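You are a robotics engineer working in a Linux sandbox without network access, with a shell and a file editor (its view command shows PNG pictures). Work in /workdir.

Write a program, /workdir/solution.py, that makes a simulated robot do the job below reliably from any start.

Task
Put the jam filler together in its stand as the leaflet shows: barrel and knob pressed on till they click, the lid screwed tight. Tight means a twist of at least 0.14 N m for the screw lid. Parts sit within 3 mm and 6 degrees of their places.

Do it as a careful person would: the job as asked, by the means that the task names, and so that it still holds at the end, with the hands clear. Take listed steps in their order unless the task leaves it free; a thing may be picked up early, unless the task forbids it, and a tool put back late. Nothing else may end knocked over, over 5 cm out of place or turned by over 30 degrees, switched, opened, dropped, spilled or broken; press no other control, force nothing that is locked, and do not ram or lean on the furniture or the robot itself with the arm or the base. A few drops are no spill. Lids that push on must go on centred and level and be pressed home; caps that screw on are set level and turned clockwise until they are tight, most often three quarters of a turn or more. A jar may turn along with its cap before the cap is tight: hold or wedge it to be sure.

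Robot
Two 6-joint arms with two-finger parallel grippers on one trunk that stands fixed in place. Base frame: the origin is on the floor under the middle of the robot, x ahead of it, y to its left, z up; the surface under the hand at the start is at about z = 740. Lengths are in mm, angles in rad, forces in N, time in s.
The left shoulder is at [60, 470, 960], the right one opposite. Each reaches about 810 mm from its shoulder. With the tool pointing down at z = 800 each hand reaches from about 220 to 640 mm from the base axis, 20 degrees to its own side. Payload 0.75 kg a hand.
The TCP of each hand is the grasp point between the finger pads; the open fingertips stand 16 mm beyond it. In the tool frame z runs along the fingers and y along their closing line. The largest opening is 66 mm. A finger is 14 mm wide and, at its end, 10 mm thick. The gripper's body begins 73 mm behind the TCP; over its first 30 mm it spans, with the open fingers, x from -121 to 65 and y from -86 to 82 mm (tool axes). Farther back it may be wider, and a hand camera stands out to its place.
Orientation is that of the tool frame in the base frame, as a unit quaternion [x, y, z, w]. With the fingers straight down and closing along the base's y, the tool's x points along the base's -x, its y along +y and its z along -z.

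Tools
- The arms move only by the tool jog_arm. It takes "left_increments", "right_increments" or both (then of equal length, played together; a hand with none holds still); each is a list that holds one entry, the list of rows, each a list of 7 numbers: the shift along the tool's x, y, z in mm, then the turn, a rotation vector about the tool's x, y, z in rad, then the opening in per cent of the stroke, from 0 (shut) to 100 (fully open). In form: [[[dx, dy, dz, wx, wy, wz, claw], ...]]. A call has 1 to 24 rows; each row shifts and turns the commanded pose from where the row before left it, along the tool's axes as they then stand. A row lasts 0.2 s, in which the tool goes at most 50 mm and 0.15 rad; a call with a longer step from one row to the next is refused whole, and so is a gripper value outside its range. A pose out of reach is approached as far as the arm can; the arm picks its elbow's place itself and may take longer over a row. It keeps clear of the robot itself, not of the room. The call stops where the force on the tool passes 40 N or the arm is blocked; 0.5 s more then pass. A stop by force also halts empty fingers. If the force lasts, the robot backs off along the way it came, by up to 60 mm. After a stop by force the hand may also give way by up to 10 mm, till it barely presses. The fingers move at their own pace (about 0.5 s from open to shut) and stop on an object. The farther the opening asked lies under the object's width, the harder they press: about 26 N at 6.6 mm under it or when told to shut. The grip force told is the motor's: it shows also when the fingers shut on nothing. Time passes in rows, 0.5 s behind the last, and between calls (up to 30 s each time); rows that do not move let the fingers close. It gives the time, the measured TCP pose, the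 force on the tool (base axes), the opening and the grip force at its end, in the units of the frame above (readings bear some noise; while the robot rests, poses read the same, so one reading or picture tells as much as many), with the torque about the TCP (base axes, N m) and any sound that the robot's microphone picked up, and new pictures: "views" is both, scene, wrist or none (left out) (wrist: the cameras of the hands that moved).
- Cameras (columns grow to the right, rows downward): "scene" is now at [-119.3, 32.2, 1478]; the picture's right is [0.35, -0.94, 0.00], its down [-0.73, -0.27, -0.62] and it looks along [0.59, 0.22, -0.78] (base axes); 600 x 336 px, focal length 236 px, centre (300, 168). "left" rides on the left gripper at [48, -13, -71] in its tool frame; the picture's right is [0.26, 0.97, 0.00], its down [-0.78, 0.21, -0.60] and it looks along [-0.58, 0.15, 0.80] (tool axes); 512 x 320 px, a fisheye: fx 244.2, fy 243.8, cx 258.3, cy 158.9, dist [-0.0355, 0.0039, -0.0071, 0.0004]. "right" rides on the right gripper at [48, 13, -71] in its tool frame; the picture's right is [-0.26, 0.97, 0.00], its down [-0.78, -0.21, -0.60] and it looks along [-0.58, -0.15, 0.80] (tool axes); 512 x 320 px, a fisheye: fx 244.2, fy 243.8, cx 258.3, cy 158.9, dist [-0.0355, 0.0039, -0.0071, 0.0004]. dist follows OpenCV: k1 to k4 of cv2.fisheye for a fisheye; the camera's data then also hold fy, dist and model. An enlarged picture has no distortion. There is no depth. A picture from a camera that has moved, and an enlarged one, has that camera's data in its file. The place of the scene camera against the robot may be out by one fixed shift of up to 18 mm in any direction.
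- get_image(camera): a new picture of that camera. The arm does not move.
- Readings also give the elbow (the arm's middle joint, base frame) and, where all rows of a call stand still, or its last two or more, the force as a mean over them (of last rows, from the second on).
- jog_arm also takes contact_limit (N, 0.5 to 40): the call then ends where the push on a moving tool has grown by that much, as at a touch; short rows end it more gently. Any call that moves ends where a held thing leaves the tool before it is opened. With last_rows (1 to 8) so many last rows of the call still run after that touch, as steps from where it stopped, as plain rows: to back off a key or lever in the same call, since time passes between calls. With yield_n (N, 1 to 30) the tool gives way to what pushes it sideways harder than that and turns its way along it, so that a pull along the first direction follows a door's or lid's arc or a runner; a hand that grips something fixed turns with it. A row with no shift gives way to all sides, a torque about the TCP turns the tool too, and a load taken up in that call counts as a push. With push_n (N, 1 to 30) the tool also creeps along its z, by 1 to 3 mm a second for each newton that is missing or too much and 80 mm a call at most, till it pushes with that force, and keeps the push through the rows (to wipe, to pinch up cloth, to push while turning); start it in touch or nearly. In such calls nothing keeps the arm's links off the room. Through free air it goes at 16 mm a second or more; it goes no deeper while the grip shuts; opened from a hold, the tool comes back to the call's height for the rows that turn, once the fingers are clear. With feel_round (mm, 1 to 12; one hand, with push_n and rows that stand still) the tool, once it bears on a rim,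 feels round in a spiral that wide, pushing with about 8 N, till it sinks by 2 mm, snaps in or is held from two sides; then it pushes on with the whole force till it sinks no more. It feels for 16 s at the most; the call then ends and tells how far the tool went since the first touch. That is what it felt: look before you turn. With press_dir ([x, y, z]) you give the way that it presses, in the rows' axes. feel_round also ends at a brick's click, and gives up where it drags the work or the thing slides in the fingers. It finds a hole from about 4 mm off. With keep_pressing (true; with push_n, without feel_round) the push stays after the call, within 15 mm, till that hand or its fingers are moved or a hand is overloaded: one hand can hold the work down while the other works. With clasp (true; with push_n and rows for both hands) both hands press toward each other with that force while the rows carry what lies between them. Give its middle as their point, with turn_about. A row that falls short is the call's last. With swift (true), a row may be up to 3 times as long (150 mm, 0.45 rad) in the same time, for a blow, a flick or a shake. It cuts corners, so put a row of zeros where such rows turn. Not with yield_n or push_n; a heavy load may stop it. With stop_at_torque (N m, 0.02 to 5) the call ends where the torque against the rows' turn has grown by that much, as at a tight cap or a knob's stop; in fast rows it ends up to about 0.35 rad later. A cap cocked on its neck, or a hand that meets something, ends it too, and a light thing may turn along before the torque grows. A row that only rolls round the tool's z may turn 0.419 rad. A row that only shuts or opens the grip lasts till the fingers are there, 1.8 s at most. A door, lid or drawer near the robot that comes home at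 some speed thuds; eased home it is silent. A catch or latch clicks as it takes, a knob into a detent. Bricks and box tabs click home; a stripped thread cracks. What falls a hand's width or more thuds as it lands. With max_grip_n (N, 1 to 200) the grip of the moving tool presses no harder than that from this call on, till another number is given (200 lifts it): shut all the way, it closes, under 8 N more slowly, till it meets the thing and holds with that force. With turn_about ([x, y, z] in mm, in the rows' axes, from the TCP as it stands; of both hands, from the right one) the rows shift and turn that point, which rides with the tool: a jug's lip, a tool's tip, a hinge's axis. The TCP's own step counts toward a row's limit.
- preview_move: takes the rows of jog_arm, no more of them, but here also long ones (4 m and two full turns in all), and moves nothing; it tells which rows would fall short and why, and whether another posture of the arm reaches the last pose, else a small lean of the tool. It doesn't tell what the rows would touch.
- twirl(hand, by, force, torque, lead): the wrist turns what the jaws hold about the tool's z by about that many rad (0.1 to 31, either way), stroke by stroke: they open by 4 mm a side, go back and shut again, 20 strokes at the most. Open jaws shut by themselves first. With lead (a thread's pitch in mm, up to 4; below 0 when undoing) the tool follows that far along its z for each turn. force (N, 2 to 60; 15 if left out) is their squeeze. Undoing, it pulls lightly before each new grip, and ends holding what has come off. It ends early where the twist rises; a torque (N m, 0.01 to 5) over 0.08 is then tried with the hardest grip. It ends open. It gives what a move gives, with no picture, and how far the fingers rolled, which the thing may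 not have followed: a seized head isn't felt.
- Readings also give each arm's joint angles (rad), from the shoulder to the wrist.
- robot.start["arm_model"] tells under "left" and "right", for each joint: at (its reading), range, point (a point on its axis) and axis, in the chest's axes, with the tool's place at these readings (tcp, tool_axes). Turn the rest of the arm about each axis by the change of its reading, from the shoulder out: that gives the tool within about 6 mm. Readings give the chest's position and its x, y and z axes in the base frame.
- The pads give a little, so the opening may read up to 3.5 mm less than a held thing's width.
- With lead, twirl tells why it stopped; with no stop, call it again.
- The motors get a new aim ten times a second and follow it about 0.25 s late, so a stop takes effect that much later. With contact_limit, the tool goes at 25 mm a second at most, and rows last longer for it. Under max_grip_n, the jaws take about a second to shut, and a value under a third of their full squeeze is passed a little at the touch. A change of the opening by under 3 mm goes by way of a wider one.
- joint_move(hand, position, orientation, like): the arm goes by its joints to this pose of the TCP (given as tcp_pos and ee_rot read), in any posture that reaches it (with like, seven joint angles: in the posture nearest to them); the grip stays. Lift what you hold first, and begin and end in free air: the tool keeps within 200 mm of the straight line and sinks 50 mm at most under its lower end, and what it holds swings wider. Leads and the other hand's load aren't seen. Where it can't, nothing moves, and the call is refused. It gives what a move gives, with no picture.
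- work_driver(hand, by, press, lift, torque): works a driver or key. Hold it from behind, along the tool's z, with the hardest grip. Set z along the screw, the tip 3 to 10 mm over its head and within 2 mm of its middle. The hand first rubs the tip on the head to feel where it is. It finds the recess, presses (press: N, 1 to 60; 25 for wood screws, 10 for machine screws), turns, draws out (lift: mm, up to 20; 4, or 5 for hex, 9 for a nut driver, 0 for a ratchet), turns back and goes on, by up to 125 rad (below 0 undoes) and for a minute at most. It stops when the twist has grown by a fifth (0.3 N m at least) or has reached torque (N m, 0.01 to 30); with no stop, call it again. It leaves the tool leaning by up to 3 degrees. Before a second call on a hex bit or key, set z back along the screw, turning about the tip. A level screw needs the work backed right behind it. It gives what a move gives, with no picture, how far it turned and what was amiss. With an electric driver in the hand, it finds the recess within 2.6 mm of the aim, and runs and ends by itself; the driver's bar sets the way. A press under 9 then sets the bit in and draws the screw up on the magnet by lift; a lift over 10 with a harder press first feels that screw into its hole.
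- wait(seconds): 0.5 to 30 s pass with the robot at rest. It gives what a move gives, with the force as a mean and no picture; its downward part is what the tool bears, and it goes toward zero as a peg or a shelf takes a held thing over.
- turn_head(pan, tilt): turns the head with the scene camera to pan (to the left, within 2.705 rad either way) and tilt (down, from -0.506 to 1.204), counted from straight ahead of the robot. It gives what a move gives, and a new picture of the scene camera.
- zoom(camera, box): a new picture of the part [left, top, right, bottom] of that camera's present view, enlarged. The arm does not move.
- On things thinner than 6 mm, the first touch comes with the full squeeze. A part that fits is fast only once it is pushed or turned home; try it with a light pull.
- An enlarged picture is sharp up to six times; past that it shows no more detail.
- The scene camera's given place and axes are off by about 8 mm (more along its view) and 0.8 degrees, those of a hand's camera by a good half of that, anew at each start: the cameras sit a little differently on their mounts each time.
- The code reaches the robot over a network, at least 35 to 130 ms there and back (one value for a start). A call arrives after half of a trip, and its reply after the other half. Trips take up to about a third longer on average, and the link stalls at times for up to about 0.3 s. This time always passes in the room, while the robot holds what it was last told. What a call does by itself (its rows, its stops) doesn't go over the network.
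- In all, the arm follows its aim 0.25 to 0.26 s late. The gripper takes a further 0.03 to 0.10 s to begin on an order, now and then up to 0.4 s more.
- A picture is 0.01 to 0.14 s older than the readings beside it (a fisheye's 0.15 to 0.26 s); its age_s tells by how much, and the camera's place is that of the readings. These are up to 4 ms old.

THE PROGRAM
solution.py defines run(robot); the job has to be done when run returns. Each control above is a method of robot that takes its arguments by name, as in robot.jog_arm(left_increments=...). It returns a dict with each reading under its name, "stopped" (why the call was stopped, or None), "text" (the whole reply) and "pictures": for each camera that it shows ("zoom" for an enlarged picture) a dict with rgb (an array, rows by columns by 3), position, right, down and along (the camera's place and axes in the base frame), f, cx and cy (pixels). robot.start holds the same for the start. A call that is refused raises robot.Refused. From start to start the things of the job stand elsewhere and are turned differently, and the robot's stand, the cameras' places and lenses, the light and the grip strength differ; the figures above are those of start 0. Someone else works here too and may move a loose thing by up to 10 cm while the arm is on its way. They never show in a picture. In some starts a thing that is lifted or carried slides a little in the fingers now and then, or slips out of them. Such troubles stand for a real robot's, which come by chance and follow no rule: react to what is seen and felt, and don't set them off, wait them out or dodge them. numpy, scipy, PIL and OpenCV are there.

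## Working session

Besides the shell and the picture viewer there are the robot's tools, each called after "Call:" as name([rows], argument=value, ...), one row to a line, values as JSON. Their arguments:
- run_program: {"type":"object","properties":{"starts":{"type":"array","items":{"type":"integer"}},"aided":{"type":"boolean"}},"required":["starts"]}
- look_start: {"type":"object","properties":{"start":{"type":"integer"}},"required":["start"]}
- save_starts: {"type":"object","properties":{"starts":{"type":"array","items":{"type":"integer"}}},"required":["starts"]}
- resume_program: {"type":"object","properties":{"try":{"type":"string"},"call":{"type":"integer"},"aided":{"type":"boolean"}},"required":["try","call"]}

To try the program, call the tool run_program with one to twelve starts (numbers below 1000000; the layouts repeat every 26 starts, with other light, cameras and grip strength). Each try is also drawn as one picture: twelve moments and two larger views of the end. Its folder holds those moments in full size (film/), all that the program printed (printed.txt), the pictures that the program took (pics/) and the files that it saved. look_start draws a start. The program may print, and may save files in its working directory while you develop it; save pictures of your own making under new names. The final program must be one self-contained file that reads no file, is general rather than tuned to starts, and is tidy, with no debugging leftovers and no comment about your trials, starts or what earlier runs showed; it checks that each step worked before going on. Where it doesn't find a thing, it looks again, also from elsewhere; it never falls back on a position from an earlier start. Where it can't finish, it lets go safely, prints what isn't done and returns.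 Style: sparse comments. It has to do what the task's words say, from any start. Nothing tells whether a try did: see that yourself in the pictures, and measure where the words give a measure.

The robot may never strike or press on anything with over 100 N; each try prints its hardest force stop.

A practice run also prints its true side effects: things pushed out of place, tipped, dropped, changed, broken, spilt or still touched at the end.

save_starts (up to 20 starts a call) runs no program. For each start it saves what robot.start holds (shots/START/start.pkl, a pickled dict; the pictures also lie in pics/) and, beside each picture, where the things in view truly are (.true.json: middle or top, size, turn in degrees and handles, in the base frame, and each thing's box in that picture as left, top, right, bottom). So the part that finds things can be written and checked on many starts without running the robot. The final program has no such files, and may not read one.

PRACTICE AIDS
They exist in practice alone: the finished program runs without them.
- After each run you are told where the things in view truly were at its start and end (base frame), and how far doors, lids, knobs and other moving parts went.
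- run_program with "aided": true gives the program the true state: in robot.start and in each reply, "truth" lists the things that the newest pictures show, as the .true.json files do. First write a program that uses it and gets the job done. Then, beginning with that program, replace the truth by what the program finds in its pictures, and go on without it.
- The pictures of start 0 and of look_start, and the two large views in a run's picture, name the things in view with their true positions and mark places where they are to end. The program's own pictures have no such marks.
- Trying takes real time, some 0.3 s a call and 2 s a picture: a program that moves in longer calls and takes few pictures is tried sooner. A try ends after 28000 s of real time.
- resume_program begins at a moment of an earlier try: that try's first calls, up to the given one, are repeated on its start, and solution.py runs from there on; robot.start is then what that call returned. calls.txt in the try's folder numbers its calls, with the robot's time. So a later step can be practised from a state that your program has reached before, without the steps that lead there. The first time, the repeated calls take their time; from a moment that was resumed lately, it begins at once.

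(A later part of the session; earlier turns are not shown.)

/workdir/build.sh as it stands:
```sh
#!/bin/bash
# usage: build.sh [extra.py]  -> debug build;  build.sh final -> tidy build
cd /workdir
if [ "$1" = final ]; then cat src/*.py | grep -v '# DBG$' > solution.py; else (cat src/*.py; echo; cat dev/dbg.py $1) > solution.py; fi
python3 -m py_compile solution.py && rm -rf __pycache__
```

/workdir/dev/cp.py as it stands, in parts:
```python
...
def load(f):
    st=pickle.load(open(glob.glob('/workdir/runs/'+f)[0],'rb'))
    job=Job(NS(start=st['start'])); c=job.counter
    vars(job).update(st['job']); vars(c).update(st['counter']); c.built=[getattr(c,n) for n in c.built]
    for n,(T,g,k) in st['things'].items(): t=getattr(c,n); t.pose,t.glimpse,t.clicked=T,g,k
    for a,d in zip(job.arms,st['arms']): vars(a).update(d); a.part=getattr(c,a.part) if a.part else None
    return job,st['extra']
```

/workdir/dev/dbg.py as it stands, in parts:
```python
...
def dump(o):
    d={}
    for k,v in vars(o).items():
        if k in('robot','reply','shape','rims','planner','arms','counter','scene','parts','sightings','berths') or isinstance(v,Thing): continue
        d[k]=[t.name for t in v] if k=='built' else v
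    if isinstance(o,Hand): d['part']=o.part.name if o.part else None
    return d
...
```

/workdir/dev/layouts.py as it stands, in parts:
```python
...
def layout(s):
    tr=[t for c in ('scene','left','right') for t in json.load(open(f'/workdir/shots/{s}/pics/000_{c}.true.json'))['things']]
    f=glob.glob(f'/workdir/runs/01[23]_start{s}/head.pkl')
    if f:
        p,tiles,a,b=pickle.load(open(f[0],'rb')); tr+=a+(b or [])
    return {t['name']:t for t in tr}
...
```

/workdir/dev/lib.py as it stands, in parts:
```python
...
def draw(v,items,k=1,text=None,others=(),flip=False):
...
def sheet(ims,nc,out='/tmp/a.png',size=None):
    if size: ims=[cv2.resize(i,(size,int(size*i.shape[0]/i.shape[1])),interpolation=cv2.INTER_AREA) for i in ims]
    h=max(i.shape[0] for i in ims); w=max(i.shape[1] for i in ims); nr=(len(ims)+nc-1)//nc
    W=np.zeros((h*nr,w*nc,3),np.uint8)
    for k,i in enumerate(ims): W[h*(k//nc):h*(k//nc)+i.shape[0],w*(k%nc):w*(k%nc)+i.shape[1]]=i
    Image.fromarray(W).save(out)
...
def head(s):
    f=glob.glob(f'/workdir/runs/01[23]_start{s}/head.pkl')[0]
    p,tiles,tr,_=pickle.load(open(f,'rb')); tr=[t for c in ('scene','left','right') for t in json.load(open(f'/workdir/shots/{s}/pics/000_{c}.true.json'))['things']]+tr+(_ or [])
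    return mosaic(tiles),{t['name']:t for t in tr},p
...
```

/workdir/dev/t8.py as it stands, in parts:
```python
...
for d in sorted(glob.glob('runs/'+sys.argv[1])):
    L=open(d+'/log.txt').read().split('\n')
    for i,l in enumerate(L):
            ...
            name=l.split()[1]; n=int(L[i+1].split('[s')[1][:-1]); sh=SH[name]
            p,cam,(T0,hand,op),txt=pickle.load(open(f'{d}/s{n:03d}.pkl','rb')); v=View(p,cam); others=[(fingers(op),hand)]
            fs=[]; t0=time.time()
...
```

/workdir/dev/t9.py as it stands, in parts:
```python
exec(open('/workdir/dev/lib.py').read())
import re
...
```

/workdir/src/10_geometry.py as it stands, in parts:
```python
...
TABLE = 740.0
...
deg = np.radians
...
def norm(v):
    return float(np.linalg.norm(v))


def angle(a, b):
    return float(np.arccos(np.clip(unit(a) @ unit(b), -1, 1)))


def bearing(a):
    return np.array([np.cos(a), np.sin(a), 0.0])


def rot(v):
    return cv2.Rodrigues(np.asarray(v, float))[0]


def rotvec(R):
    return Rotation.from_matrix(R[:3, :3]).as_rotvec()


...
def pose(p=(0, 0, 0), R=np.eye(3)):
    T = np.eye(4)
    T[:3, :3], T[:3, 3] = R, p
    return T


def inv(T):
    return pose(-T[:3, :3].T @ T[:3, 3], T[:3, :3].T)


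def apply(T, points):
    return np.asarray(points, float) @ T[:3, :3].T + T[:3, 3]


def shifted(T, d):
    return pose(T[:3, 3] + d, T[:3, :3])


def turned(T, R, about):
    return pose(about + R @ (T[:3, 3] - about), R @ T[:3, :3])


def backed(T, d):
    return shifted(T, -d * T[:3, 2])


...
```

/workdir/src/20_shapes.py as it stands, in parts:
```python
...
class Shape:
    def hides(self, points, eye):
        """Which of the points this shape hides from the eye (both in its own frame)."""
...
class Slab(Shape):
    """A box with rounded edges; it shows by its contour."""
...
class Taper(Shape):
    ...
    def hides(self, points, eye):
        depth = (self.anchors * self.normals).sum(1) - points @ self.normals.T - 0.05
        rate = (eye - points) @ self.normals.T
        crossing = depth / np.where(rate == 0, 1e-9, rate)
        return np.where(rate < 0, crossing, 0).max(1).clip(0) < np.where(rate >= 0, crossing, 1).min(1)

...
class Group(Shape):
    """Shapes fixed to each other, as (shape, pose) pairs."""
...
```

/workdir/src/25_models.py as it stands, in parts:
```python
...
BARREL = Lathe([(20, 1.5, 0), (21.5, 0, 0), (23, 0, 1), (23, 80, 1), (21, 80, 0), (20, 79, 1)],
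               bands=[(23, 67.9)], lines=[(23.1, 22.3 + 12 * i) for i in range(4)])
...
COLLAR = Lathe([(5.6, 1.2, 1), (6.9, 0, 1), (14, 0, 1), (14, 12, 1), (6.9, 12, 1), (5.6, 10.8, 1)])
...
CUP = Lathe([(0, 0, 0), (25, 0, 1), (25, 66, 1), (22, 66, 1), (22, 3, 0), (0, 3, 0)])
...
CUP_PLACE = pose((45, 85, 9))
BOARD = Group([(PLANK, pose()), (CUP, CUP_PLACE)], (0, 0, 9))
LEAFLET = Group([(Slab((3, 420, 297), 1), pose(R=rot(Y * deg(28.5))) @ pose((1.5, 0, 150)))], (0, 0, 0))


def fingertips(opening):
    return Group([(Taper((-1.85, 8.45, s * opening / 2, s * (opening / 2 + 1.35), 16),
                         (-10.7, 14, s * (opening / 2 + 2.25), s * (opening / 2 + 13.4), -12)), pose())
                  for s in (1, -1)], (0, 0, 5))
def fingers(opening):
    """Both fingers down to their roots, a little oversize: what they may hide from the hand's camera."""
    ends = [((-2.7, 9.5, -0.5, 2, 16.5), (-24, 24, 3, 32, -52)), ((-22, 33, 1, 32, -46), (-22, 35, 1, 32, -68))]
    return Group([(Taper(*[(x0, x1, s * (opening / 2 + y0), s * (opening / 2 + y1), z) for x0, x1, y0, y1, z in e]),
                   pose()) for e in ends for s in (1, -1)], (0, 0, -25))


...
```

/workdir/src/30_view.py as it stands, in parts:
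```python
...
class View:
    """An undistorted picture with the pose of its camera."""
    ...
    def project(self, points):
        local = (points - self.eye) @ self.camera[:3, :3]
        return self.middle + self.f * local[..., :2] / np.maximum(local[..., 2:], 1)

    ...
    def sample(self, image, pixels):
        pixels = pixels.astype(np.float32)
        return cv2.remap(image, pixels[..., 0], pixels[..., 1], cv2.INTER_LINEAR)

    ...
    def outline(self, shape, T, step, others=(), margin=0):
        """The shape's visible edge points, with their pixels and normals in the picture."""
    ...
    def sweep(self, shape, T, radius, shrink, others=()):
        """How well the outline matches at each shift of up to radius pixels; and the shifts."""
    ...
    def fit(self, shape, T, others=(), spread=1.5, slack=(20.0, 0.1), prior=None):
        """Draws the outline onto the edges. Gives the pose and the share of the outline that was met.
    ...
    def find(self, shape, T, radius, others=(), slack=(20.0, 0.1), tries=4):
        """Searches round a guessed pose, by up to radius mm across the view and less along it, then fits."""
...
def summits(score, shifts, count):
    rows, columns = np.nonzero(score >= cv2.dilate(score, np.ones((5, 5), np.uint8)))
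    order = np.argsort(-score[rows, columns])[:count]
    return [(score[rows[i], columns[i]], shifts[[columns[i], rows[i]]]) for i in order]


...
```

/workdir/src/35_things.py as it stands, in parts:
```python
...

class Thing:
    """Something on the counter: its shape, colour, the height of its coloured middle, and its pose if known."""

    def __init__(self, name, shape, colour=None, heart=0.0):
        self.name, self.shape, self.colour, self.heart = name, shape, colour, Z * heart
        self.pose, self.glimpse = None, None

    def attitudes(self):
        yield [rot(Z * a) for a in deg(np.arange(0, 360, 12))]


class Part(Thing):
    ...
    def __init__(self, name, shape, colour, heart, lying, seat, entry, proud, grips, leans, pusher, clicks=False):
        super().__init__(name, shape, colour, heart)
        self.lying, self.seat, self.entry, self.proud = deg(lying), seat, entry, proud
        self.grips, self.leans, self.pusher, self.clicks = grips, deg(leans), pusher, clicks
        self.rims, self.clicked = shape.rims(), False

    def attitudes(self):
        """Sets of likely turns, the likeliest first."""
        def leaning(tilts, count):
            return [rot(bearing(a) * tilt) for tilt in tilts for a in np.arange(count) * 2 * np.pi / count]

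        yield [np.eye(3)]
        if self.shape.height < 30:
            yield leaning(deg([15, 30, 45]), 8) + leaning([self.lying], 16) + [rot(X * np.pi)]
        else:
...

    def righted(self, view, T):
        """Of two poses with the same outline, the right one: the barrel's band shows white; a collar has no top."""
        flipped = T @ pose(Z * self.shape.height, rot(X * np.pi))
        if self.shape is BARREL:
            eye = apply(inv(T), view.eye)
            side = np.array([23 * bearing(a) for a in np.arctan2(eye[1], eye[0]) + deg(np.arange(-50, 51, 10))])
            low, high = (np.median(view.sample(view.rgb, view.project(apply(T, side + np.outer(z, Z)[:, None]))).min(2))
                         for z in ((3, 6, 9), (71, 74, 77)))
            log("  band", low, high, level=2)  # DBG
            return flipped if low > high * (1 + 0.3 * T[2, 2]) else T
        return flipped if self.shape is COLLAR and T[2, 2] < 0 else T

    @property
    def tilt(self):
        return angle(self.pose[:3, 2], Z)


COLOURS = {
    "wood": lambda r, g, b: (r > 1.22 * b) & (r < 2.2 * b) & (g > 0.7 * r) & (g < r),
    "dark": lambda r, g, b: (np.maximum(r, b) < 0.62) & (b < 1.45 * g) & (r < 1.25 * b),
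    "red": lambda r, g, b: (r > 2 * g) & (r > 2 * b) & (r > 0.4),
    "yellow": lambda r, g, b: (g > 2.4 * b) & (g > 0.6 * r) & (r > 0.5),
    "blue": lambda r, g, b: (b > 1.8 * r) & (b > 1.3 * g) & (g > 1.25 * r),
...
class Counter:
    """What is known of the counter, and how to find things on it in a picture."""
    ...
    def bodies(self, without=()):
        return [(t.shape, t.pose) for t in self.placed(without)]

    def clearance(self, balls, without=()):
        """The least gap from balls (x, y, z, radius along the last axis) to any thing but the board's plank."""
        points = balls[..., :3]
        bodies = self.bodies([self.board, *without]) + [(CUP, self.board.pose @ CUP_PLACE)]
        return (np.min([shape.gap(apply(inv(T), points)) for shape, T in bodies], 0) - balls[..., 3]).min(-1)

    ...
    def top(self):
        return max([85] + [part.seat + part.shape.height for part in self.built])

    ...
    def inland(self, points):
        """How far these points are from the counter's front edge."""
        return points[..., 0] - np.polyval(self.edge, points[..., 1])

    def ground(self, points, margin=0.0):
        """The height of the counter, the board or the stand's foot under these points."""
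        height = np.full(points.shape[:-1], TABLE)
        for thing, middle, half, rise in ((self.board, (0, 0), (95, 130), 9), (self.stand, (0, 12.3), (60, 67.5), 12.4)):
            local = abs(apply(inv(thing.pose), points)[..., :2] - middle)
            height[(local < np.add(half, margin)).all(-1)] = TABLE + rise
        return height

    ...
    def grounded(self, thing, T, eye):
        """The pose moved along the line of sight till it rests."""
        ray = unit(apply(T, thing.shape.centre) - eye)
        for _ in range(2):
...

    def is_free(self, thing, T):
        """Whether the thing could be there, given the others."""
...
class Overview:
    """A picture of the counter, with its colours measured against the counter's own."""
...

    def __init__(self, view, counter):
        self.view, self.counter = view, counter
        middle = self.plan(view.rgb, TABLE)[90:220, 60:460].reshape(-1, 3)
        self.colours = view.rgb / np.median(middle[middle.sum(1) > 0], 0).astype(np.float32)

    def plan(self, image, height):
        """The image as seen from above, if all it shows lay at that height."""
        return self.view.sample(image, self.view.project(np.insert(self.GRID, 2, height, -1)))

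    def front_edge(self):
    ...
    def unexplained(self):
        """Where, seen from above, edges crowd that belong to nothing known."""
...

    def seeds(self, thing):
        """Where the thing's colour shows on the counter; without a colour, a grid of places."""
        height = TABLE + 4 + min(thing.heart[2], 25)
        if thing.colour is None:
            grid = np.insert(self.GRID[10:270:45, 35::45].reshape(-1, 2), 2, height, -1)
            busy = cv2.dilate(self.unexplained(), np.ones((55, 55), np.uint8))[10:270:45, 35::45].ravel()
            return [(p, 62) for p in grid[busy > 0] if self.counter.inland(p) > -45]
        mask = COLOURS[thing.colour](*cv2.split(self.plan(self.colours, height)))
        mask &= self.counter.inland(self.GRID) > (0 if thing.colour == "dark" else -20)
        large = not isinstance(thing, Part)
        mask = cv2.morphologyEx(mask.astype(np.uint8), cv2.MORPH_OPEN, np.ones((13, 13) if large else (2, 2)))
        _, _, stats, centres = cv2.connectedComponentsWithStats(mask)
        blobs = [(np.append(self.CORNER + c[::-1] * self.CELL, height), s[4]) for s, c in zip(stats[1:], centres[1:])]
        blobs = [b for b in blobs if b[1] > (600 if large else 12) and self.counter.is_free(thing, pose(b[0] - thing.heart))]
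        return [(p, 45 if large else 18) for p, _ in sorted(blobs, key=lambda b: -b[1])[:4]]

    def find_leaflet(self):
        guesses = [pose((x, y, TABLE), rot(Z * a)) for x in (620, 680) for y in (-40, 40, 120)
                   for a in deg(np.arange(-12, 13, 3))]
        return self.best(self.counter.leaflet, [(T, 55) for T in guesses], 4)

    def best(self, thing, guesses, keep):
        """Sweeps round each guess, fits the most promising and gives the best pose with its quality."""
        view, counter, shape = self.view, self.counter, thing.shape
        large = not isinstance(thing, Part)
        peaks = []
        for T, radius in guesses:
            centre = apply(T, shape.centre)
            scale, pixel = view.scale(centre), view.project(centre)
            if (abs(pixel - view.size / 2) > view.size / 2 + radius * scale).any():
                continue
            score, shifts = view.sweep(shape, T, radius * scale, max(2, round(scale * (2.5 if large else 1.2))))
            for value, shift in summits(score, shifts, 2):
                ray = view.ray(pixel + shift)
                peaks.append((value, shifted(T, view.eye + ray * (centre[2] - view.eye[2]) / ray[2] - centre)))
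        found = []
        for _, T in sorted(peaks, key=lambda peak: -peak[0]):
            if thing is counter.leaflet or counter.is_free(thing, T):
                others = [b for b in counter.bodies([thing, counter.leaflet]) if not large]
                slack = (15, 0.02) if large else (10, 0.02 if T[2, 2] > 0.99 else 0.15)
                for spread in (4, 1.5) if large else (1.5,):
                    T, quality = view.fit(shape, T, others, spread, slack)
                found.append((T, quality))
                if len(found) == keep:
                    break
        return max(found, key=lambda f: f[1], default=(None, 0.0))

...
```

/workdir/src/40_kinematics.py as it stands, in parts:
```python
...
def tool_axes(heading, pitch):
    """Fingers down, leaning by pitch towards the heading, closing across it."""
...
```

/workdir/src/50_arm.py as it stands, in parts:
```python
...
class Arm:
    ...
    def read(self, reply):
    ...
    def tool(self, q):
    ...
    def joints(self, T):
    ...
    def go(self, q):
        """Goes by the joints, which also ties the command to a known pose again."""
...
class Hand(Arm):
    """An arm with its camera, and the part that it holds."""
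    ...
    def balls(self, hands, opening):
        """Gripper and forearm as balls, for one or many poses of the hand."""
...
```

View /tmp/a.png

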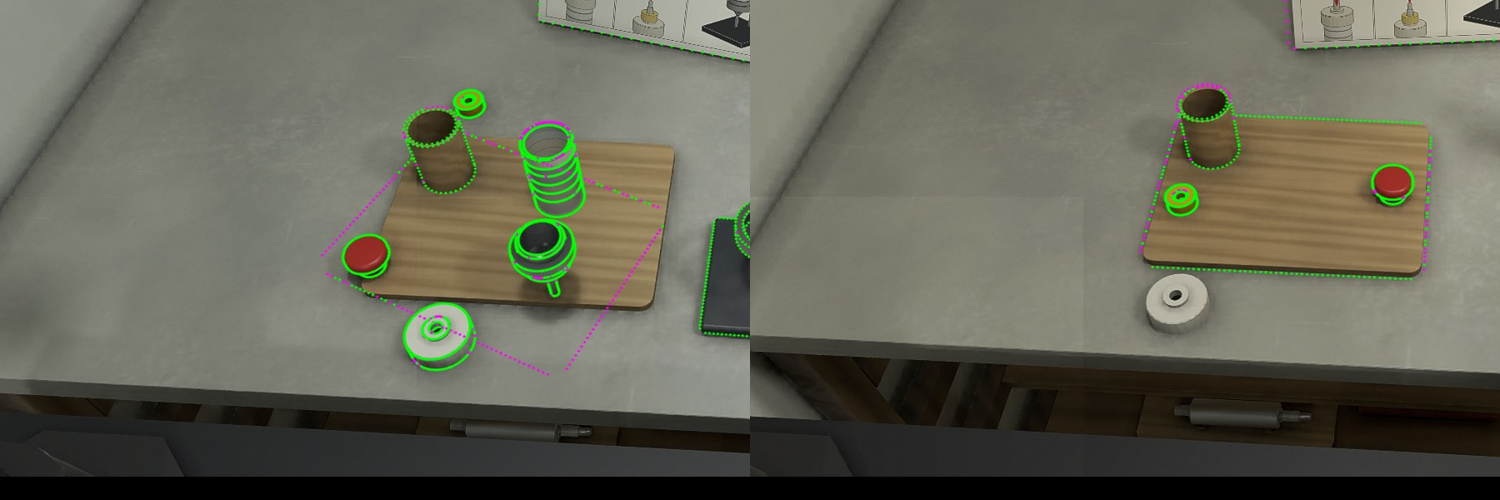

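```bash
cd /workdir && cat > dev/t10.py <<'EOF'
exec(open('/workdir/dev/lib.py').read())
import re,os
def log(*a,**k): pass
if not os.path.exists('/tmp/band.pkl'):
  out=[]
  for d in sorted(glob.glob('runs/02[34]_*')):
    L=open(d+'/log.txt').read().split('\n'); cur=None
    for i,l in enumerate(L):
        if l.startswith(' plan'): cur=l.split()[1][:-1]
        if cur=='barrel' and re.match(' (sight|load|inspect)',l):
            n=int(L[i+1].split('[s')[1][:-1]); p,cam,(T0,hand,op),txt=pickle.load(open(f'{d}/s{n:03d}.pkl','rb')); v=View(p,cam); oth=[(fingers(op),hand)]
            T,q=v.find(BARREL,T0,20,oth,slack=(20,0.15))
            if d.endswith('start22') and n>23: T=T@pose(Z*80,rot(X*np.pi))
            if q>0.5: out.append((d[5:]+f':{n} '+l.split()[0],f'{d}/s{n:03d}.pkl',T,oth))
        m=re.match(r' survey barrel .*array\(\[(.*)\]\), (\d+)',l)
        if m and not any('survey barrel' in x for x in L[:i]):
            p,cam,_,txt=pickle.load(open(f'{d}/s001.pkl','rb')); v=View(p,cam); c=np.array(eval(m.group(1))); tilt=int(m.group(2))
            Rs=[np.eye(3)] if tilt<20 else [rot(bearing(a)*np.pi/2) for a in deg(np.arange(0,180,10))]
            T,q=max((v.find(BARREL,pose(c-R@BARREL.centre,R),8,slack=(8,0.1),tries=2) for R in Rs),key=lambda f:f[1])
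            if tilt>20: T=Counter().barrel.righted(v,T)
            out.append((d[5:]+' head',f'{d}/s001.pkl',T,[]))
  pickle.dump(out,open('/tmp/band.pkl','wb'))
def step(view,T,others):
    eye=apply(inv(T),view.eye)
    side=np.array([23*bearing(a) for a in np.arctan2(eye[1],eye[0])+deg(np.arange(-60,61,5))])
    pts=apply(T,side+np.outer((71,73.5,76,65,63,61),Z)[:,None]); px=view.project(pts)
    ok=((px>0)&(px<view.size-1)).all((0,2))
    for s,at in others: ok&=~s.hides(apply(inv(at),pts[0]),apply(inv(at),view.eye))
    if ok.sum()<5: return None
    c=view.sample(view.log,px)[:,ok]; return np.median(c[:3].mean(0)-c[3:].mean(0),0)
for name,f,T,oth in pickle.load(open('/tmp/band.pkl','rb')):
    p,cam,_,_=pickle.load(open(f,'rb')); v=View(p,cam)
    a,b=step(v,T,oth),step(v,T@pose(Z*80,rot(X*np.pi)),oth)
    fm=lambda s:'  none    ' if s is None else f'{s.mean():5.2f}/{s[0]-s[2]:5.2f}'
    print(name.replace('_start','_').replace(' sight','s').replace(' load','l').replace(' inspect','i').replace(' head','H')[1:],'L' if abs(T[2,2])<0.5 else 'U',fm(a),fm(b),end=' | ')
EOF
OMP_NUM_THREADS=1 python3 dev/t10.py | sed 's/  */ /g' | sed 's/0\././g'
```

```text
23_10H U .16/ .05 .02/-.00 | 23_10:22s U .16/ .08 .02/-.00 | 23_10:23s U .06/ .08 .01/-.00 | 23_10:24l U .07/ .09 .08/-.01 | 23_10:26l U .11/ .08 .11/-.01 | 23_10:29i U .27/ .08 .06/-.02 | 23_19H U .08/ .06 .04/-.00 | 23_19:26s U .20/ .07 .01/ .00 | 23_19:27s U .18/ .08 .03/-.01 | 23_19:28l U .31/ .04 .12/-.02 | 23_19:30l U .37/ .06 .08/-.01 | 23_19:33i U .40/ .05 .02/-.00 | 23_23H U .23/ .10 .01/-.01 | 23_23:23s U .26/ .10 .01/ .02 | 23_23:24s U .19/ .14 .03/ .03 | 23_23:25l U -.03/ .13 .14/-.01 | 23_23:26s U .27/ .07 .02/-.00 | 23_23:27s U .25/ .07 .04/ .01 | 23_23:29s U .07/ .04 .01/ .00 | 23_23:30s U -.12/ .04 .01/-.00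 | 23_23:31l U .25/ .07 .18/-.01 | 23_23:33l U .22/ .06 .14/-.00 | 23_23:36i U .36/ .07 .19/-.01 | 23_6H U .26/ .08 .04/-.00 | 23_6:21s U .13/ .07 -.04/ .02 | 23_6:22s U .12/ .05 -.03/ .03 | 23_6:23l U -.05/ .10 .12/-.01 | 23_6:24s U .27/ .08 -.02/ .02 | 23_6:25s U .01/ .03 .15/ .04 | 23_6:27s U .29/ .08 .03/ .01 | 23_6:28s U .27/ .06 .02/-.00 | 23_6:29l U .35/ .08 .12/-.01 | 23_6:31l U .39/ .08 .11/-.00 | 23_6:34i U .44/ .07 .11/-.01 | 24_0H L .29/ .08 -.03/ .00 | 24_0:22s L .28/ .08 -.01/ .01 | 24_0:23s L .28/ .07 .02/ .00 | 24_12H L .38/ .04 .00/-.00 | 24_13H U .24/ .09 .03/-.00 | 24_13:25s U .20/ .12 .02/-.01 | 24_13:26s U .14/ .17 .04/ .00 | 24_13:27l U -.00/ .06 .15/-.02 | 24_13:28s U .16/ .08 .01/ .00 | 24_13:29s U .18/ .07 .02/ .00 | 24_13:30l U .21/ .06 .15/-.02 | 24_13:32l U .28/ .05 .11/-.01 | 24_13:35i U .36/ .05 .16/-.02 | 24_15H U .23/ .09 .01/-.02 | 24_18H U .25/ .08 .03/ .00 | 24_2H U .25/ .08 .03/-.00 | 24_2:21s U .16/ .13 .06/-.00 | 24_2:22s U .03/ .10 .05/ .00 | 24_2:23l U -.14/ .09 .06/-.01 | 24_2:24s U .12/ .15 .05/-.00 | 24_2:25s U .04/ .13 .05/-.00 | 24_2:26l U -.06/ .10 .11/-.00 | 24_2:28l U -.08/ .07 .18/-.02 | 24_2:30l U -.06/ .10 .20/-.01 | 24_2:33i U .11/ .07 .09/-.02 | 24_22H L .32/ .05 .00/-.00 | 24_22:23s L -.06/ .09 .02/-.00 | 24_22:24s L -.07/ .09 .01/-.00 | 24_22:25s L -.06/ .09 .02/-.00 | 24_22:26l L .04/ .06 -.02/ .00 | 24_22:27s L none .00/ .00 | 24_22:28s L none -.10/ .02 | 24_22:29l U none -.01/ .01 | 24_22:30s U .12/ .05 -.00/-.00 | 24_22:31s U .14/ .06 .04/-.01 | 24_22:32l U .30/ .06 -.07/-.01 | 24_22:34l U .29/ .05 -.03/-.00 | 24_22:37i U .32/ .06 .01/-.01 | 24_25H U .22/ .09 .03/-.00 | 24_25:28s U .21/ .07 .01/ .00 | 24_25:29s U .12/ .06 .00/ .00 | 24_25:30l U .05/ .09 .11/-.01 | 24_25:31s U .35/ .05 .01/-.00 | 24_25:32s U .32/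 .05 .04/-.00 | 24_25:33l U .41/ .07 .11/-.01 | 24_25:35l U .39/ .03 .10/-.03 | 24_25:38i U .43/ .06 .03/-.01 | 24_4H U .19/ .05 .02/-.01 | 24_4:26s U .22/ .05 .02/ .01 | 24_4:27s U .10/ .05 .03/ .00 | 24_4:28l U -.01/ .08 .05/-.02 | 24_4:29s U .27/ .04 .03/-.00 | 24_4:30s U .25/ .06 .03/-.01 | 24_4:31l U .22/ .06 .15/-.00 | 24_4:33l U .29/ .07 .12/-.01 | 24_4:36i U .38/ .06 .07/-.01 | 24_5H U .25/ .10 .04/-.00 | 24_7H L .34/ .05 .00/-.00 | 24_7:22s L .20/ .09 .01/-.00 | 24_7:23s L .14/ .03 .02/-.00 | 24_7:24l L -.12/ .03 .01/ .00 | 24_7:25s L .32/ .06 none | 24_7:26s L .16/ .08 .02/ .02 | 24_8H U .18/ .04 .02/-.00 | 
```

```bash
cd /workdir && cat dev/t5.py dev/layouts.py | cut -c1-200; cat > dev/t9.py <<'EOF'
exec(open('/workdir/dev/lib.py').read())
def log(*a,**k): pass
p,cam,_,_=pickle.load(open('runs/024_start15/s001.pkl','rb')); v=View(p,cam); c=Counter(); o=Overview(v,c); c.edge=o.front_edge(); c.leaflet.pose=o.find_leaflet()[0]
print(o.seeds(c.board))
m=COLOURS['wood'](*cv2.split(o.plan(o.colours,753)))
Image.fromarray(np.uint8(m[::-1,::-1])*255).save('/tmp/a.png')
for xy in((440,250),(440,245),(445,240)): print(v.find(BOARD,pose((*xy,740)),30)[1], v.fit(BOARD,pose((*xy,740)),(),4,(15,0.02))[1])
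px=v.project(np.array([[400,180,749.],[420,300,749],[480,150,749]])); print(v.sample(o.colours,px[None]))
EOF
python3 dev/t9.py
```

```text
exec(open('/workdir/dev/lib.py').read())
NAMES=dict(board='drying board',stand='filler stand',nozzle='long nozzle',barrel='barrel',piston='piston',lid='screw lid',collar='stop collar',knob='knob')
ims=[]
for s in (map(int,sys.argv[1:]) if sys.argv[1:] else HEADS):
    m,t,p=head(s); v=View(m); c=Counter(); o=Overview(v,c); t0=time.time()
    c.edge=o.front_edge(); c.leaflet.pose,q=o.find_leaflet()
    line=f'{s:2d} e{c.edge[1]} lf{q:.2f} '; items=[(LEAFLET,c.leaflet.pose)]; base=None
    for th in (c.board,c.stand,c.knob,c.collar,c.piston,c.lid,c.nozzle,c.barrel):
        T,q=o.find(th)
        if T is None: line+=f'{th.name} NONE '; continue
        items.append((th.shape,T))
        th.pose=c.grounded(th,T,v.eye); tr=t[NAMES[th.name]]
        cen=apply(th.pose,th.shape.centre if th.name!='stand' else (0,12,0)); e=cen[:2]-tr['centre'][:2]
        if base is None: base=e
        e=norm(e-base); tilt=np.degrees(angle(T[:3,2],Z))
        bad=e>13 or abs(tilt-tr['tilt'])>12
        if th.name=='stand': bad|=abs((np.degrees(np.arctan2(T[1,0],T[0,0]))-tr['yaw']+180)%360-180)>4
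        line+=f"{th.name[:2]}{q:.2f}"+(f"[e{e:.0f} t{tilt:.0f}/{tr['tilt']:.0f}]" if bad or tr['tilt']>3 else '')+('!! ' if bad else ' ')
    print(line,f'{time.time()-t0:.0f}s',flush=True)
    ims.append(draw(v,items)[60:660,350:1600])
sheet(ims[:4],1)
import json,glob,pickle,numpy as np
NAMES=dict(board='drying board',stand='filler stand',nozzle='long nozzle',barrel='barrel',piston='piston',lid='screw lid',collar='stop collar',knob='knob',leaflet='filler leaflet')
def layout(s):
    tr=[t for c in ('scene','left','right') for t in json.load(open(f'/workdir/shots/{s}/pics/000_{c}.true.json'))['things']]
    f=glob.glob(f'/workdir/runs/01[23]_start{s}/head.pkl')
    if f:
        p,tiles,a,b=pickle.load(open(f[0],'rb')); tr+=a+(b or [])
    return {t['name']:t for t in tr}
if __name__=='__main__':
    for s in range(26):
        L=layout(s); out=f'{s:2d} '
        for k,n in NAMES.items():
            if n not in L: out+=f'{k[:2]} ?  '; continue
            t=L[n]; c=t['centre']
            out+=f"{k[:2]}({c[0]:.0f},{c[1]:.0f}"+(f",y{t['yaw']:.0f}" if k in('board','stand','leaflet') or t['tilt']>3 else '')+(f",t{t['tilt']:.0f}" if t['tilt']>3 and k!='leaflet' else '')+') '
        print(out)
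    print(L['filler stand'],L['barrel'])
[(array([440.45, 308.31, 753.  ]), 45), (array([437.39, 156.04, 753.  ]), 45)]
0.7789867136405726 0.7671799522717055
0.7790686958636456 0.7650929503232209
0.779140877128215 0.6260912346361823
[[[0.98 0.86 0.67]
  [1.05 0.93 0.73]
  [1.05 0.94 0.73]]]
```

```bash
cd /workdir && for s in 5 18; do grep -m12 '  lower ' runs/024_start$s/log.txt | cut -c5-70 | tr '\n' ';' | sed 's/  */ /g'; echo; done; grep -B14 'lowered to 4.0' runs/024_start22/log.txt | grep lower | cut -c5-70| tr '\n' ';' | sed 's/  */ /g'; echo; grep -h 'lowered' runs/02[34]*/log.txt | grep -v checkp | sed 's/\[ */[/g; s/  */ /g; s/\]//g' | awk '{ if ($NF<4.5) print FILENAME, $0 }'
```

```text
lower 9.6 9.8 [-0.2 -0.2] [-2.3 3.2 0.8] ;lower 7.6 7.3 [1. 0.8] [-1.2 4.5 0.5] ;lower 5.6 4.8 [ 0.1 -1.2] [-1.8 5.5 0.7] ;lower 3.6 3.7 [ 0. -0.7] [ 3. -5. -3.2] ;lower 1.6 2.8 [-0.1 -0.3] [ 1.5 -2.5 0.1] ;lower -0.4 2.6 [ 0.1 -0.4] [-0.1 0.5 1. ] ;lower -2.4 0.8 [ 0.1 -0.4] [-1.9 2.9 0.6] ;lower -4.4 0.7 [ 0.2 -0.6] [-1.4 2.8 1.5] ;lower -6.4 0.7 [ 0.2 -0.7] [-1.8 2.8 0.5] ;lower -8.4 0.7 [ 0.2 -0.8] [-1. 2.5 1.9] ;lower -10.4 0.6 [ 0.3 -0.9] [-1.6 2.7 2.1] ;
lower 8.5 8.1 [-0.7 -0.7] [-0.8 3.9 0.6] ;lower 6.5 4.7 [-0.1 0. ] [-0.8 4.9 0.4] ;lower 4.5 4.8 [-0.1 0. ] [0.4 2.5 0.7] ;lower 2.5 2.7 [-0.1 0.8] [0.6 2.9 1. ] ;lower 0.5 2.7 [-0.1 0.7] [-0.7 0.7 1.2] ;lower -1.5 2.6 [-0.1 0.6] [-0.1 0.1 1.4] ;lower -3.5 2.4 [-0.1 0.6] [-0.9 0.4 1.1] ;lower -5.5 2.3 [-0.1 0.6] [-1. 1.3 1. ] ;lower -7.5 2.2 [-0.1 0.6] [-0.5 1.3 0.2] ;lower -9.5 2.1 [0. 0.5] [0.7 0.5 1.4] ;lower -11.5 2.0 [-0.1 0.5] [-0.3 1.1 0.4] ;
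lower 7.0 6.4 [-0.4 0.3] [-0.4 4.5 2.3] ;lower 5.0 3.8 [ 0.5 -0.4] [-1.4 5. 1.2] ;lower 3.0 3.9 [ 0.5 -0.6] [-0.4 2.5 0.4] ;lower 1.0 4.0 [ 0.5 -0.7] [0.6 2.8 1.5] ;lower -1.0 4.0 [ 0.5 -0.7] [-0.9 2. 1.4] ;lower -3.0 4.0 [ 0.5 -0.8] [-0.4 2.6 1.3] ;lower -5.0 4.0 [ 0.5 -0.8] [-0.9 2.2 0.8] ;lower -7.0 4.0 [ 0.3 -0.9] [-0.2 1.4 1.3] ;lower -9.0 4.0 [ 0.3 -0.9] [0.1 2. 1.1] ;lower -11.0 4.0 [ 0.3 -1. ] [-0.5 0.8 1.7] ;owered to 4.0 [ 0.3 -1. ] [-0.5 0.8 1.7];
-  lowered to 13.3 [-0.1 1.  [-0.4 0.3 3.7
-  lowered to 2.0 [-0.1 0.5 [-0.3 1.1 0.4
-  lowered to 4.0 [0.3 -1.  [-0.5 0.8 1.7
-  lowered to 0.6 [0.3 -0.9 [-1.6 2.7 2.1
```

```bash
cd /workdir && ls runs/024_start5/cp* runs/024_start18/cp* runs/024_start22/cp* | grep 'nozzle.pkl\|barrel.pkl' | tr '\n' ' '; cat > dev/x.py <<'EOF'
def run(robot):
    arms={s:Hand(robot,s) for s in ('right','left')}
    for a,s in zip(arms.values(),(-1,1)): a.go(a.joints(pose((290,540*s,1080),tool_axes(0.3*s,0))))
    np.set_printoptions(precision=2)
    for f in [glob.glob('/workdir/runs/024_start5/cp*nozzle.pkl')[0],glob.glob('/workdir/runs/024_start18/cp*nozzle.pkl')[0],sorted(glob.glob('/workdir/runs/024_start22/cp*barrel.pkl'))[1]]:
        d=pickle.load(open(f,'rb'))['arms'][1]; a=arms['left']
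        T=backed(a.tool(d['q']),-55); log(f[-30:],T[:3,3],T[:3,2],T[:3,0],a.joints(T))
        q0=a.joints(shifted(T,Z*60))
        Ts=[a.tool(q) for q in np.linspace(a.q,q0,6)]+[shifted(T,Z*h) for h in range(20,-21,-4)]
        rows=[[*(inv(A)@B)[:3,3].tolist(),*rotvec(inv(A)@B).tolist(),100] for A,B in zip(Ts,Ts[1:])]
        log(robot.preview_move(left_increments=[rows])['text'])
        B=a.balls(T,66); log(np.round(B[np.argsort(B[:,0]-B[:,3])[:3]]).tolist())
EOF
./build.sh dev/x.py
```

```text
runs/024_start18/cp083_nozzle.pkl runs/024_start22/cp096_nozzle.pkl runs/024_start22/cp135_barrel.pkl runs/024_start22/cp166_barrel.pkl runs/024_start22/cp209_barrel.pkl runs/024_start5/cp080_nozzle.pkl 
```

Call:
run_program(starts=[5])

```text
start 5: the program ran to its end; ended at 4 s after 5 calls; force stops 0; side effects: none; picture: runs/027_start5/film.png
truly, at the start (base frame, mm): filler stand middle [522.0, -222.0, 782.0], turned -113.0 degrees; long nozzle middle [496.0, 152.0, 790.0], turned 34.0 degrees; piston middle [593.0, 177.0, 796.0], turned 144.0 degrees; stop collar middle [538.0, 2.0, 746.0], turned -146.0 degrees; barrel middle [436.0, 385.0, 780.0], turned -16.0 degrees; screw lid middle [312.0, 216.0, 751.0], turned 32.0 degrees; knob middle [375.0, 129.0, 760.0], turned 140.0 degrees; drying board middle [440.0, 200.0, 777.0], turned -90.0 degrees
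truly, at the end (base frame, mm): filler stand middle [522.0, -222.0, 782.0], turned -113.0 degrees; long nozzle middle [496.0, 152.0, 790.0], turned 34.0 degrees; piston middle [593.0, 177.0, 796.0], turned 144.0 degrees; stop collar middle [538.0, 2.0, 746.0], turned -146.0 degrees; barrel middle [436.0, 385.0, 780.0], turned -16.0 degrees; screw lid middle [312.0, 216.0, 751.0], turned 32.0 degrees; knob middle [375.0, 129.0, 760.0], turned 140.0 degrees
```

```bash
cd /workdir && cut -c1-400 runs/027_start5/log.txt
```

```text
 ns/024_start5/cp080_nozzle.pkl [332.55  26.13 791.03] [ 0.39  0.08 -0.92] [0.9  0.16 0.4 ] [-1.17  0.75  1.4   0.49  0.96  1.52]
 every row is in reach
 [[157.0, 242.0, 1139.0, 42.0], [173.0, 203.0, 1112.0, 42.0], [189.0, 165.0, 1084.0, 42.0]]
 s/024_start18/cp083_nozzle.pkl [320.73  39.27 768.72] [ 0.76  0.18 -0.63] [-0.62 -0.1  -0.78] [-1.34  0.87  1.49  1.05  1.11 -2.18]
 left hand would fall short: row 14, 15, 16 (row 14: the arm would meet the robot's body; short by 5.0 mm and 0.0 rad; no clear posture reaches the last pose from here; it does with the tool turned by [-0.157, 0.157, -0.14] rad about the base axes)
 [[121.0, 209.0, 1108.0, 42.0], [129.0, 175.0, 1072.0, 42.0], [137.0, 141.0, 1037.0, 42.0]]
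 s/024_start22/cp166_barrel.pkl [343.36   0.23 829.91] [ 0.94 -0.02 -0.33] [-0.33 -0.07 -0.94] [-1.37  0.86  1.52  1.49  1.18 -2.4 ]
 left hand would fall short: row 16 (row 16: the arm would meet the robot's body; short by 7.0 mm and 0.0 rad; another posture of the arm reaches the last pose)
 [[113.0, 209.0, 1111.0, 42.0], [120.0, 175.0, 1075.0, 42.0], [127.0, 141.0, 1039.0, 42.0]]
```

```bash
cd /workdir && python3 - <<'EOF'
def sub(f,old,new,cnt=1):
    s=open(f).read(); assert s.count(old)>=1,(f,old[:60]); open(f,'w').write(s.replace(old,new,cnt))
def between(f,a,b,new):
    s=open(f).read(); i=s.index(a); j=s.index(b,i) if b else len(s); open(f,'w').write(s[:i]+new+s[j:])
# robot's own body
sub('src/25_models.py','''(0, 0, 0))


def fingertips''','''(0, 0, 0))
PLATFORM = Group([(Slab((400, 1400, 400), 26), pose((-4, 0, 656)))]
                 + [(Slab((270, 270, 500), 134), pose((60, y, 830))) for y in (-470, 470)], (0, 0, 830))


def fingertips''')
f='src/35_things.py'
sub(f,'''[(CUP, self.board.pose @ CUP_PLACE)]''','''[(CUP, self.board.pose @ CUP_PLACE), (PLATFORM, pose())]''')
between(f,'    def righted(self','    @property\n    def tilt','''    def righted(self, view, T, others=()):
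        """Of two poses with the same outline, the right one: the barrel has a band; a collar has no top."""
        flipped = T @ pose(Z * self.shape.height, rot(X * np.pi))
        if self.shape is BARREL:
            log("  band", band(view, T, others), band(view, flipped, others), level=2)  # DBG
            return flipped if band(view, flipped, others) > band(view, T, others) + 0.02 else T
        return flipped if self.shape is COLLAR and T[2, 2] < 0 else T

''')
sub(f,'''COLOURS = {''','''def band(view, T, others):
    """How much creamier a barrel so posed shows above its band's edge than below it."""
    eye = apply(inv(T), view.eye)
    side = np.array([23 * bearing(a) for a in np.arctan2(eye[1], eye[0]) + deg(np.arange(-60, 61, 5))])
    points = apply(T, side + np.outer((71, 73.5, 76, 65, 63, 61), Z)[:, None])
    pixels = view.project(points)
    shown = ((pixels > 0) & (pixels < view.size - 1)).all((0, 2))
    for shape, at in others:
        shown &= ~shape.hides(apply(inv(at), points[0]), apply(inv(at), view.eye))
    if shown.sum() < 5:
        return 0.04
    warmth = view.sample(view.log, pixels)[:, shown] @ (1.03, 0.03, -0.97)
    return np.median(warmth[:3].mean(0) - warmth[3:].mean(0))


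COLOURS = {''')
sub(f,'''            local = abs(apply(inv(thing.pose), points)[..., :2] - middle)
            height[(local < np.add(half, margin)).all(-1)] = TABLE + rise
''','''            if thing.pose is not None:
                local = abs(apply(inv(thing.pose), points)[..., :2] - middle)
                height[(local < np.add(half, margin)).all(-1)] = TABLE + rise
''')
between(f,'    def __init__(self, view, counter):','    def plan(self, image','''    def __init__(self, view, counter, screens=()):
        self.view, self.counter, self.screens = view, counter, list(screens)
        middle = np.s_[80:220, 40:460]
        colours = self.plan(view.rgb, TABLE)[middle]
        bare = (colours.sum(2) > 0) & (counter.ground(np.insert(self.GRID[middle], 2, TABLE, -1), 10) == TABLE)
        self.colours = view.rgb / (np.median(colours[bare], 0) if bare.any() else view.rgb.mean((0, 1)))

''')
between(f,'    def seeds(self, thing):','    def find_leaflet','''    def busy_places(self, thing):
        """A grid of places, each with a search radius, near which there is something unexplained."""
        grid = np.insert(self.GRID[10:270:45, 35::45].reshape(-1, 2), 2, TABLE + 4 + min(thing.heart[2], 25), -1)
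        busy = cv2.dilate(self.unexplained(), np.ones((55, 55), np.uint8))[10:270:45, 35::45].ravel()
        return [(p, 62) for p in grid[busy > 0] if self.counter.inland(p) > -45]

    def coloured_places(self, thing):
        """Places, each with a search radius, where the thing's colour shows."""
        height = TABLE + 4 + min(thing.heart[2], 25)
        mask = COLOURS[thing.colour](*cv2.split(self.plan(self.colours, height)))
        mask = np.uint8(mask & (self.counter.inland(self.GRID) > (0 if thing.colour == "dark" else -20)))
        large = not isinstance(thing, Part)
        mask = cv2.morphologyEx(mask, cv2.MORPH_OPEN, np.ones((13, 13) if large else (2, 2)))
        if thing.colour == "wood":
            mask = cv2.morphologyEx(mask, cv2.MORPH_CLOSE, np.ones((41, 41)))
        _, _, stats, centres = cv2.connectedComponentsWithStats(mask)
        blobs = [(np.append(self.CORNER + c[::-1] * self.CELL, height), s[4]) for s, c in zip(stats[1:], centres[1:])]
        blobs = [b for b in blobs if b[1] > (600 if large else 12) and self.counter.is_free(thing, pose(b[0] - thing.heart))]
        return [(p, 45 if large else 18) for p, _ in sorted(blobs, key=lambda b: -b[1])[:4]]

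''')
between(f,'    def best(self, thing',None,'''    def best(self, thing, guesses, keep, anywhere=False):
        """Sweeps round each guess, fits the most promising and gives the best pose with its quality."""
        view, counter, shape = self.view, self.counter, thing.shape
        large = not isinstance(thing, Part)
        peaks = []
        for T, radius in guesses:
            centre = apply(T, shape.centre)
            scale, pixel = view.scale(centre), view.project(centre)
            if (abs(pixel - view.size / 2) > view.size / 2 + radius * scale).any():
                continue
            score, shifts = view.sweep(shape, T, radius * scale, max(2, round(scale * (2.5 if large else 1.2))))
            for value, shift in summits(score, shifts, 2):
                ray = view.ray(pixel + shift)
                peaks.append((value, shifted(T, view.eye + ray * (centre[2] - view.eye[2]) / ray[2] - centre)))
        others = self.screens + ([] if large else counter.bodies([thing, counter.leaflet]))
        found = []
        for _, T in sorted(peaks, key=lambda peak: -peak[0]):
            if anywhere or counter.is_free(thing, T):
                slack = (15, 0.02) if large else (10, 0.02 if T[2, 2] > 0.99 else 0.15)
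                for spread in (4, 1.5) if large else (1.5,):
                    T, quality = view.fit(shape, T, others, spread, slack)
                shown = len(view.outline(shape, T, 3.0, others)[0]) / max(1, len(view.outline(shape, T, 3.0, margin=1000)[0]))
                found.append((T, quality * min(1, shown / 0.6)))
                if len(found) == keep:
                    break
        return max(found, key=lambda f: f[1], default=(None, 0.0))

    def find_at(self, thing, places, enough):
        best = (None, 0.0)
        for rank, attitudes in enumerate(thing.attitudes()):
            guesses = [(self.counter.grounded(thing, pose(p - R @ thing.heart, R), self.view.eye), radius)
                       for p, radius in places for R in attitudes]
            T, quality = self.best(thing, guesses, 6 + 6 * rank)
            if quality > best[1] + 0.03 * rank:
                best = (T, quality)
            if best[1] > enough:
                break
        return best

    def find(self, thing):
        """The thing's pose on the counter and how well it matches: by its colour, else by its outline alone."""
        if thing.colour is None:
            return self.find_at(thing, self.busy_places(thing), 0.62)
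        best = self.find_at(thing, self.coloured_places(thing), 0.85)
        if best[1] < 0.55 and thing.colour in ("wood", "dark", "white"):
            other = self.find_at(thing, self.busy_places(thing), 0.7)
            best = other if other[1] > max(best[1] + 0.1, 0.5) else best
        return best

    def find_perched(self, part):
        """The part's pose somewhere on top of the assembly, and how well it matches."""
        seat, others = self.counter.seat(part), self.screens + self.counter.bodies([part])
        T, quality = self.view.find(part.shape, shifted(seat, 3 * Z), 6, others, slack=(2, 0.03))
        if quality > 0.55:
            return shifted(seat, 2 * Z), quality
        rises = np.linspace(part.entry / 2, max(part.entry, self.counter.top - part.seat), 3)
        guesses = [(shifted(turned(seat, R, apply(seat, part.heart)), Z * rise), 16)
                   for rise in rises for R in [np.eye(3)] + leaning(deg([12, 26]), 8)]
        T, quality = self.best(part, guesses, 6, anywhere=True)
        return T, quality - 0.1


''')
sub(f,'''[(T, 55) for T in guesses], 4)''','''[(T, 55) for T in guesses], 4, anywhere=True)''')
sub(f,'''        def leaning(tilts, count):
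            return [rot(bearing(a) * tilt) for tilt in tilts for a in np.arange(count) * 2 * np.pi / count]

''','')
sub(f,'''class Thing:''','''def leaning(tilts, count):
    """Turns by each tilt, towards that many sides."""
    return [rot(bearing(a) * tilt) for tilt in tilts for a in np.arange(count) * 2 * np.pi / count]


class Thing:''')
EOF
cat > dev/t5.py <<'EOF'
exec(open('/workdir/dev/lib.py').read())
sys.path.insert(0,'/workdir/dev'); from layouts import layout,NAMES
def log(*a,**k): pass
for a in sys.argv[1:]:
    if '_' in a:
        s=int(a.split('_')[1]); p,cam,_,_=pickle.load(open(f"runs/{a.replace('_','_start')}/s001.pkl",'rb')); v=View(p,cam)
    else: s=int(a); v=View(head(s)[0])
    t=layout(s%26); c=Counter(); o=Overview(v,c); t0=time.time()
    c.edge=o.front_edge(); c.leaflet.pose,q=o.find_leaflet()
    line=f'{a} e{c.edge[1]} lf{q:.2f} '; base=None
    for th in (c.board,c.stand,c.knob,c.collar,c.piston,c.lid,c.nozzle,c.barrel):
        T,q=o.find(th)
        if T is None: line+=f'{th.name} NONE '; continue
        th.pose=c.grounded(th,T,v.eye); tr=t[NAMES[th.name]]
        cen=apply(th.pose,th.shape.centre if th.name!='stand' else (0,12,0)); e=cen[:2]-tr['centre'][:2]
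        if base is None: base=e
        e=norm(e-base); tilt=np.degrees(angle(T[:3,2],Z))
        bad=e>13 or abs(tilt-tr['tilt'])>12
        if th.name=='stand': bad|=abs((np.degrees(np.arctan2(T[1,0],T[0,0]))-tr['yaw']+180)%360-180)>4
        if bad or q<0.62: line+=f"{th.name[:2]}{q:.2f}"+(f"[e{e:.0f} t{tilt:.0f}/{tr['tilt']:.0f}]!! " if bad else ' ')
    print(line,f'{time.time()-t0:.0f}s',flush=True)
EOF
export OMP_NUM_THREADS=1; (python3 dev/t5.py 023_{6,10,19,23} 024_{0,2,4,5,7,8,12,13,15,18,22,25} 0 1 2 3 > /tmp/o1 2>&1 & python3 dev/t5.py 4 5 6 7 8 9 10 11 12 13 14 16 17 18 19 20 21 22 23 25 > /tmp/o2 2>&1; wait); cat /tmp/o1 /tmp/o2 | tr '\n' '|'
```

```text
023_6 e251 lf0.78 bo0.49 st0.82[e17 t1/0]!! kn0.90[e14 t0/0]!!  29s|023_10 e243 lf0.94  12s|023_19 e255 lf0.85  10s|023_23 e275 lf0.78  15s|024_0 e319 lf0.79 bo0.58  24s|024_2 e251 lf0.88  17s|024_4 e341 lf0.72  18s|024_5 e251 lf0.85 pi0.61  13s|024_7 e243 lf0.81 ba0.60  23s|024_8 e247 lf0.92  18s|024_12 e237 lf0.85  20s|024_13 e239 lf0.87  10s|024_15 e249 lf0.77  12s|024_18 e243 lf0.79  12s|024_22 e305 lf0.82  17s|024_25 e325 lf0.72  12s|0 e319 lf0.78 bo0.59  17s|1 e259 lf0.85  15s|2 e251 lf0.85  18s|3 e251 lf0.85  13s|4 e341 lf0.70  16s|5 e251 lf0.75 pi0.58  16s|6 e251 lf0.77 bo0.49 st0.82[e17 t1/0]!! kn0.89[e14 t0/0]!!  22s|7 e243 lf0.83 ba0.60  24s|8 e247 lf0.91  17s|9 e241 lf0.92  18s|10 e243 lf0.94  16s|11 e261 lf0.75  15s|12 e237 lf0.85  20s|13 e239 lf0.87  16s|14 e285 lf0.63  16s|16 e313 lf0.67 bo0.61  12s|17 e295 lf0.68  13s|18 e243 lf0.78 kn0.92[e5 t15/61]!!  11s|19 e255 lf0.80  9s|20 e247 lf0.92  13s|21 e267 lf0.83 bo0.60  12s|22 e305 lf0.81  19s|23 e275 lf0.78  17s|25 e325 lf0.70  18s|
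```

```bash
cd /workdir && grep -c 'find_perched\|PLATFORM\|def band' src/35_things.py && grep -n 'def go' -A9 src/50_arm.py | head -12 && cat > dev/t9.py <<'EOF'
exec(open('/workdir/dev/lib.py').read())
def log(*a,**k): pass
ims=[]
for f in ('023_start6','024_start0'):
    p,cam,_,_=pickle.load(open(f'runs/{f}/s001.pkl','rb')); v=View(p,cam); c=Counter(); o=Overview(v,c); c.edge=o.front_edge(); c.leaflet.pose=o.find_leaflet()[0]
    T,q=o.find(c.board); print(q,T[:3,3],np.degrees(rotvec(T)))
    x,y=v.project(T[:3,3]).astype(int); ims.append(draw(v,[(BOARD,T)])[y-170:y+150,x-250:x+250])
sheet(ims,2)
EOF
python3 dev/t9.py
```

```text
3
61:    def go(self, q):
62-        """Goes by the joints, which also ties the command to a known pose again."""
63-        self.way, self.bias = np.sign(q - self.q), np.zeros(6)
64-        self.command = q - self.lag(q, self.way)
65-        T = self.tool(self.command)
66-        self.check(self.robot.joint_move(hand=self.side, position=T[:3, 3].tolist(),
67-                                         orientation=Rotation.from_matrix(T[:3, :3]).as_quat().tolist(),
68-                                         like=np.insert(self.command * self.signs, 2, 0).tolist()))
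69-
70-    def jog(self, commands):
0.4941993215377293 [435.05 202.77 768.52] [-0.42  1.12 -0.42]
0.5805748671231331 [532.17 155.98 727.36] [-0.02  0.55 -1.63]
```

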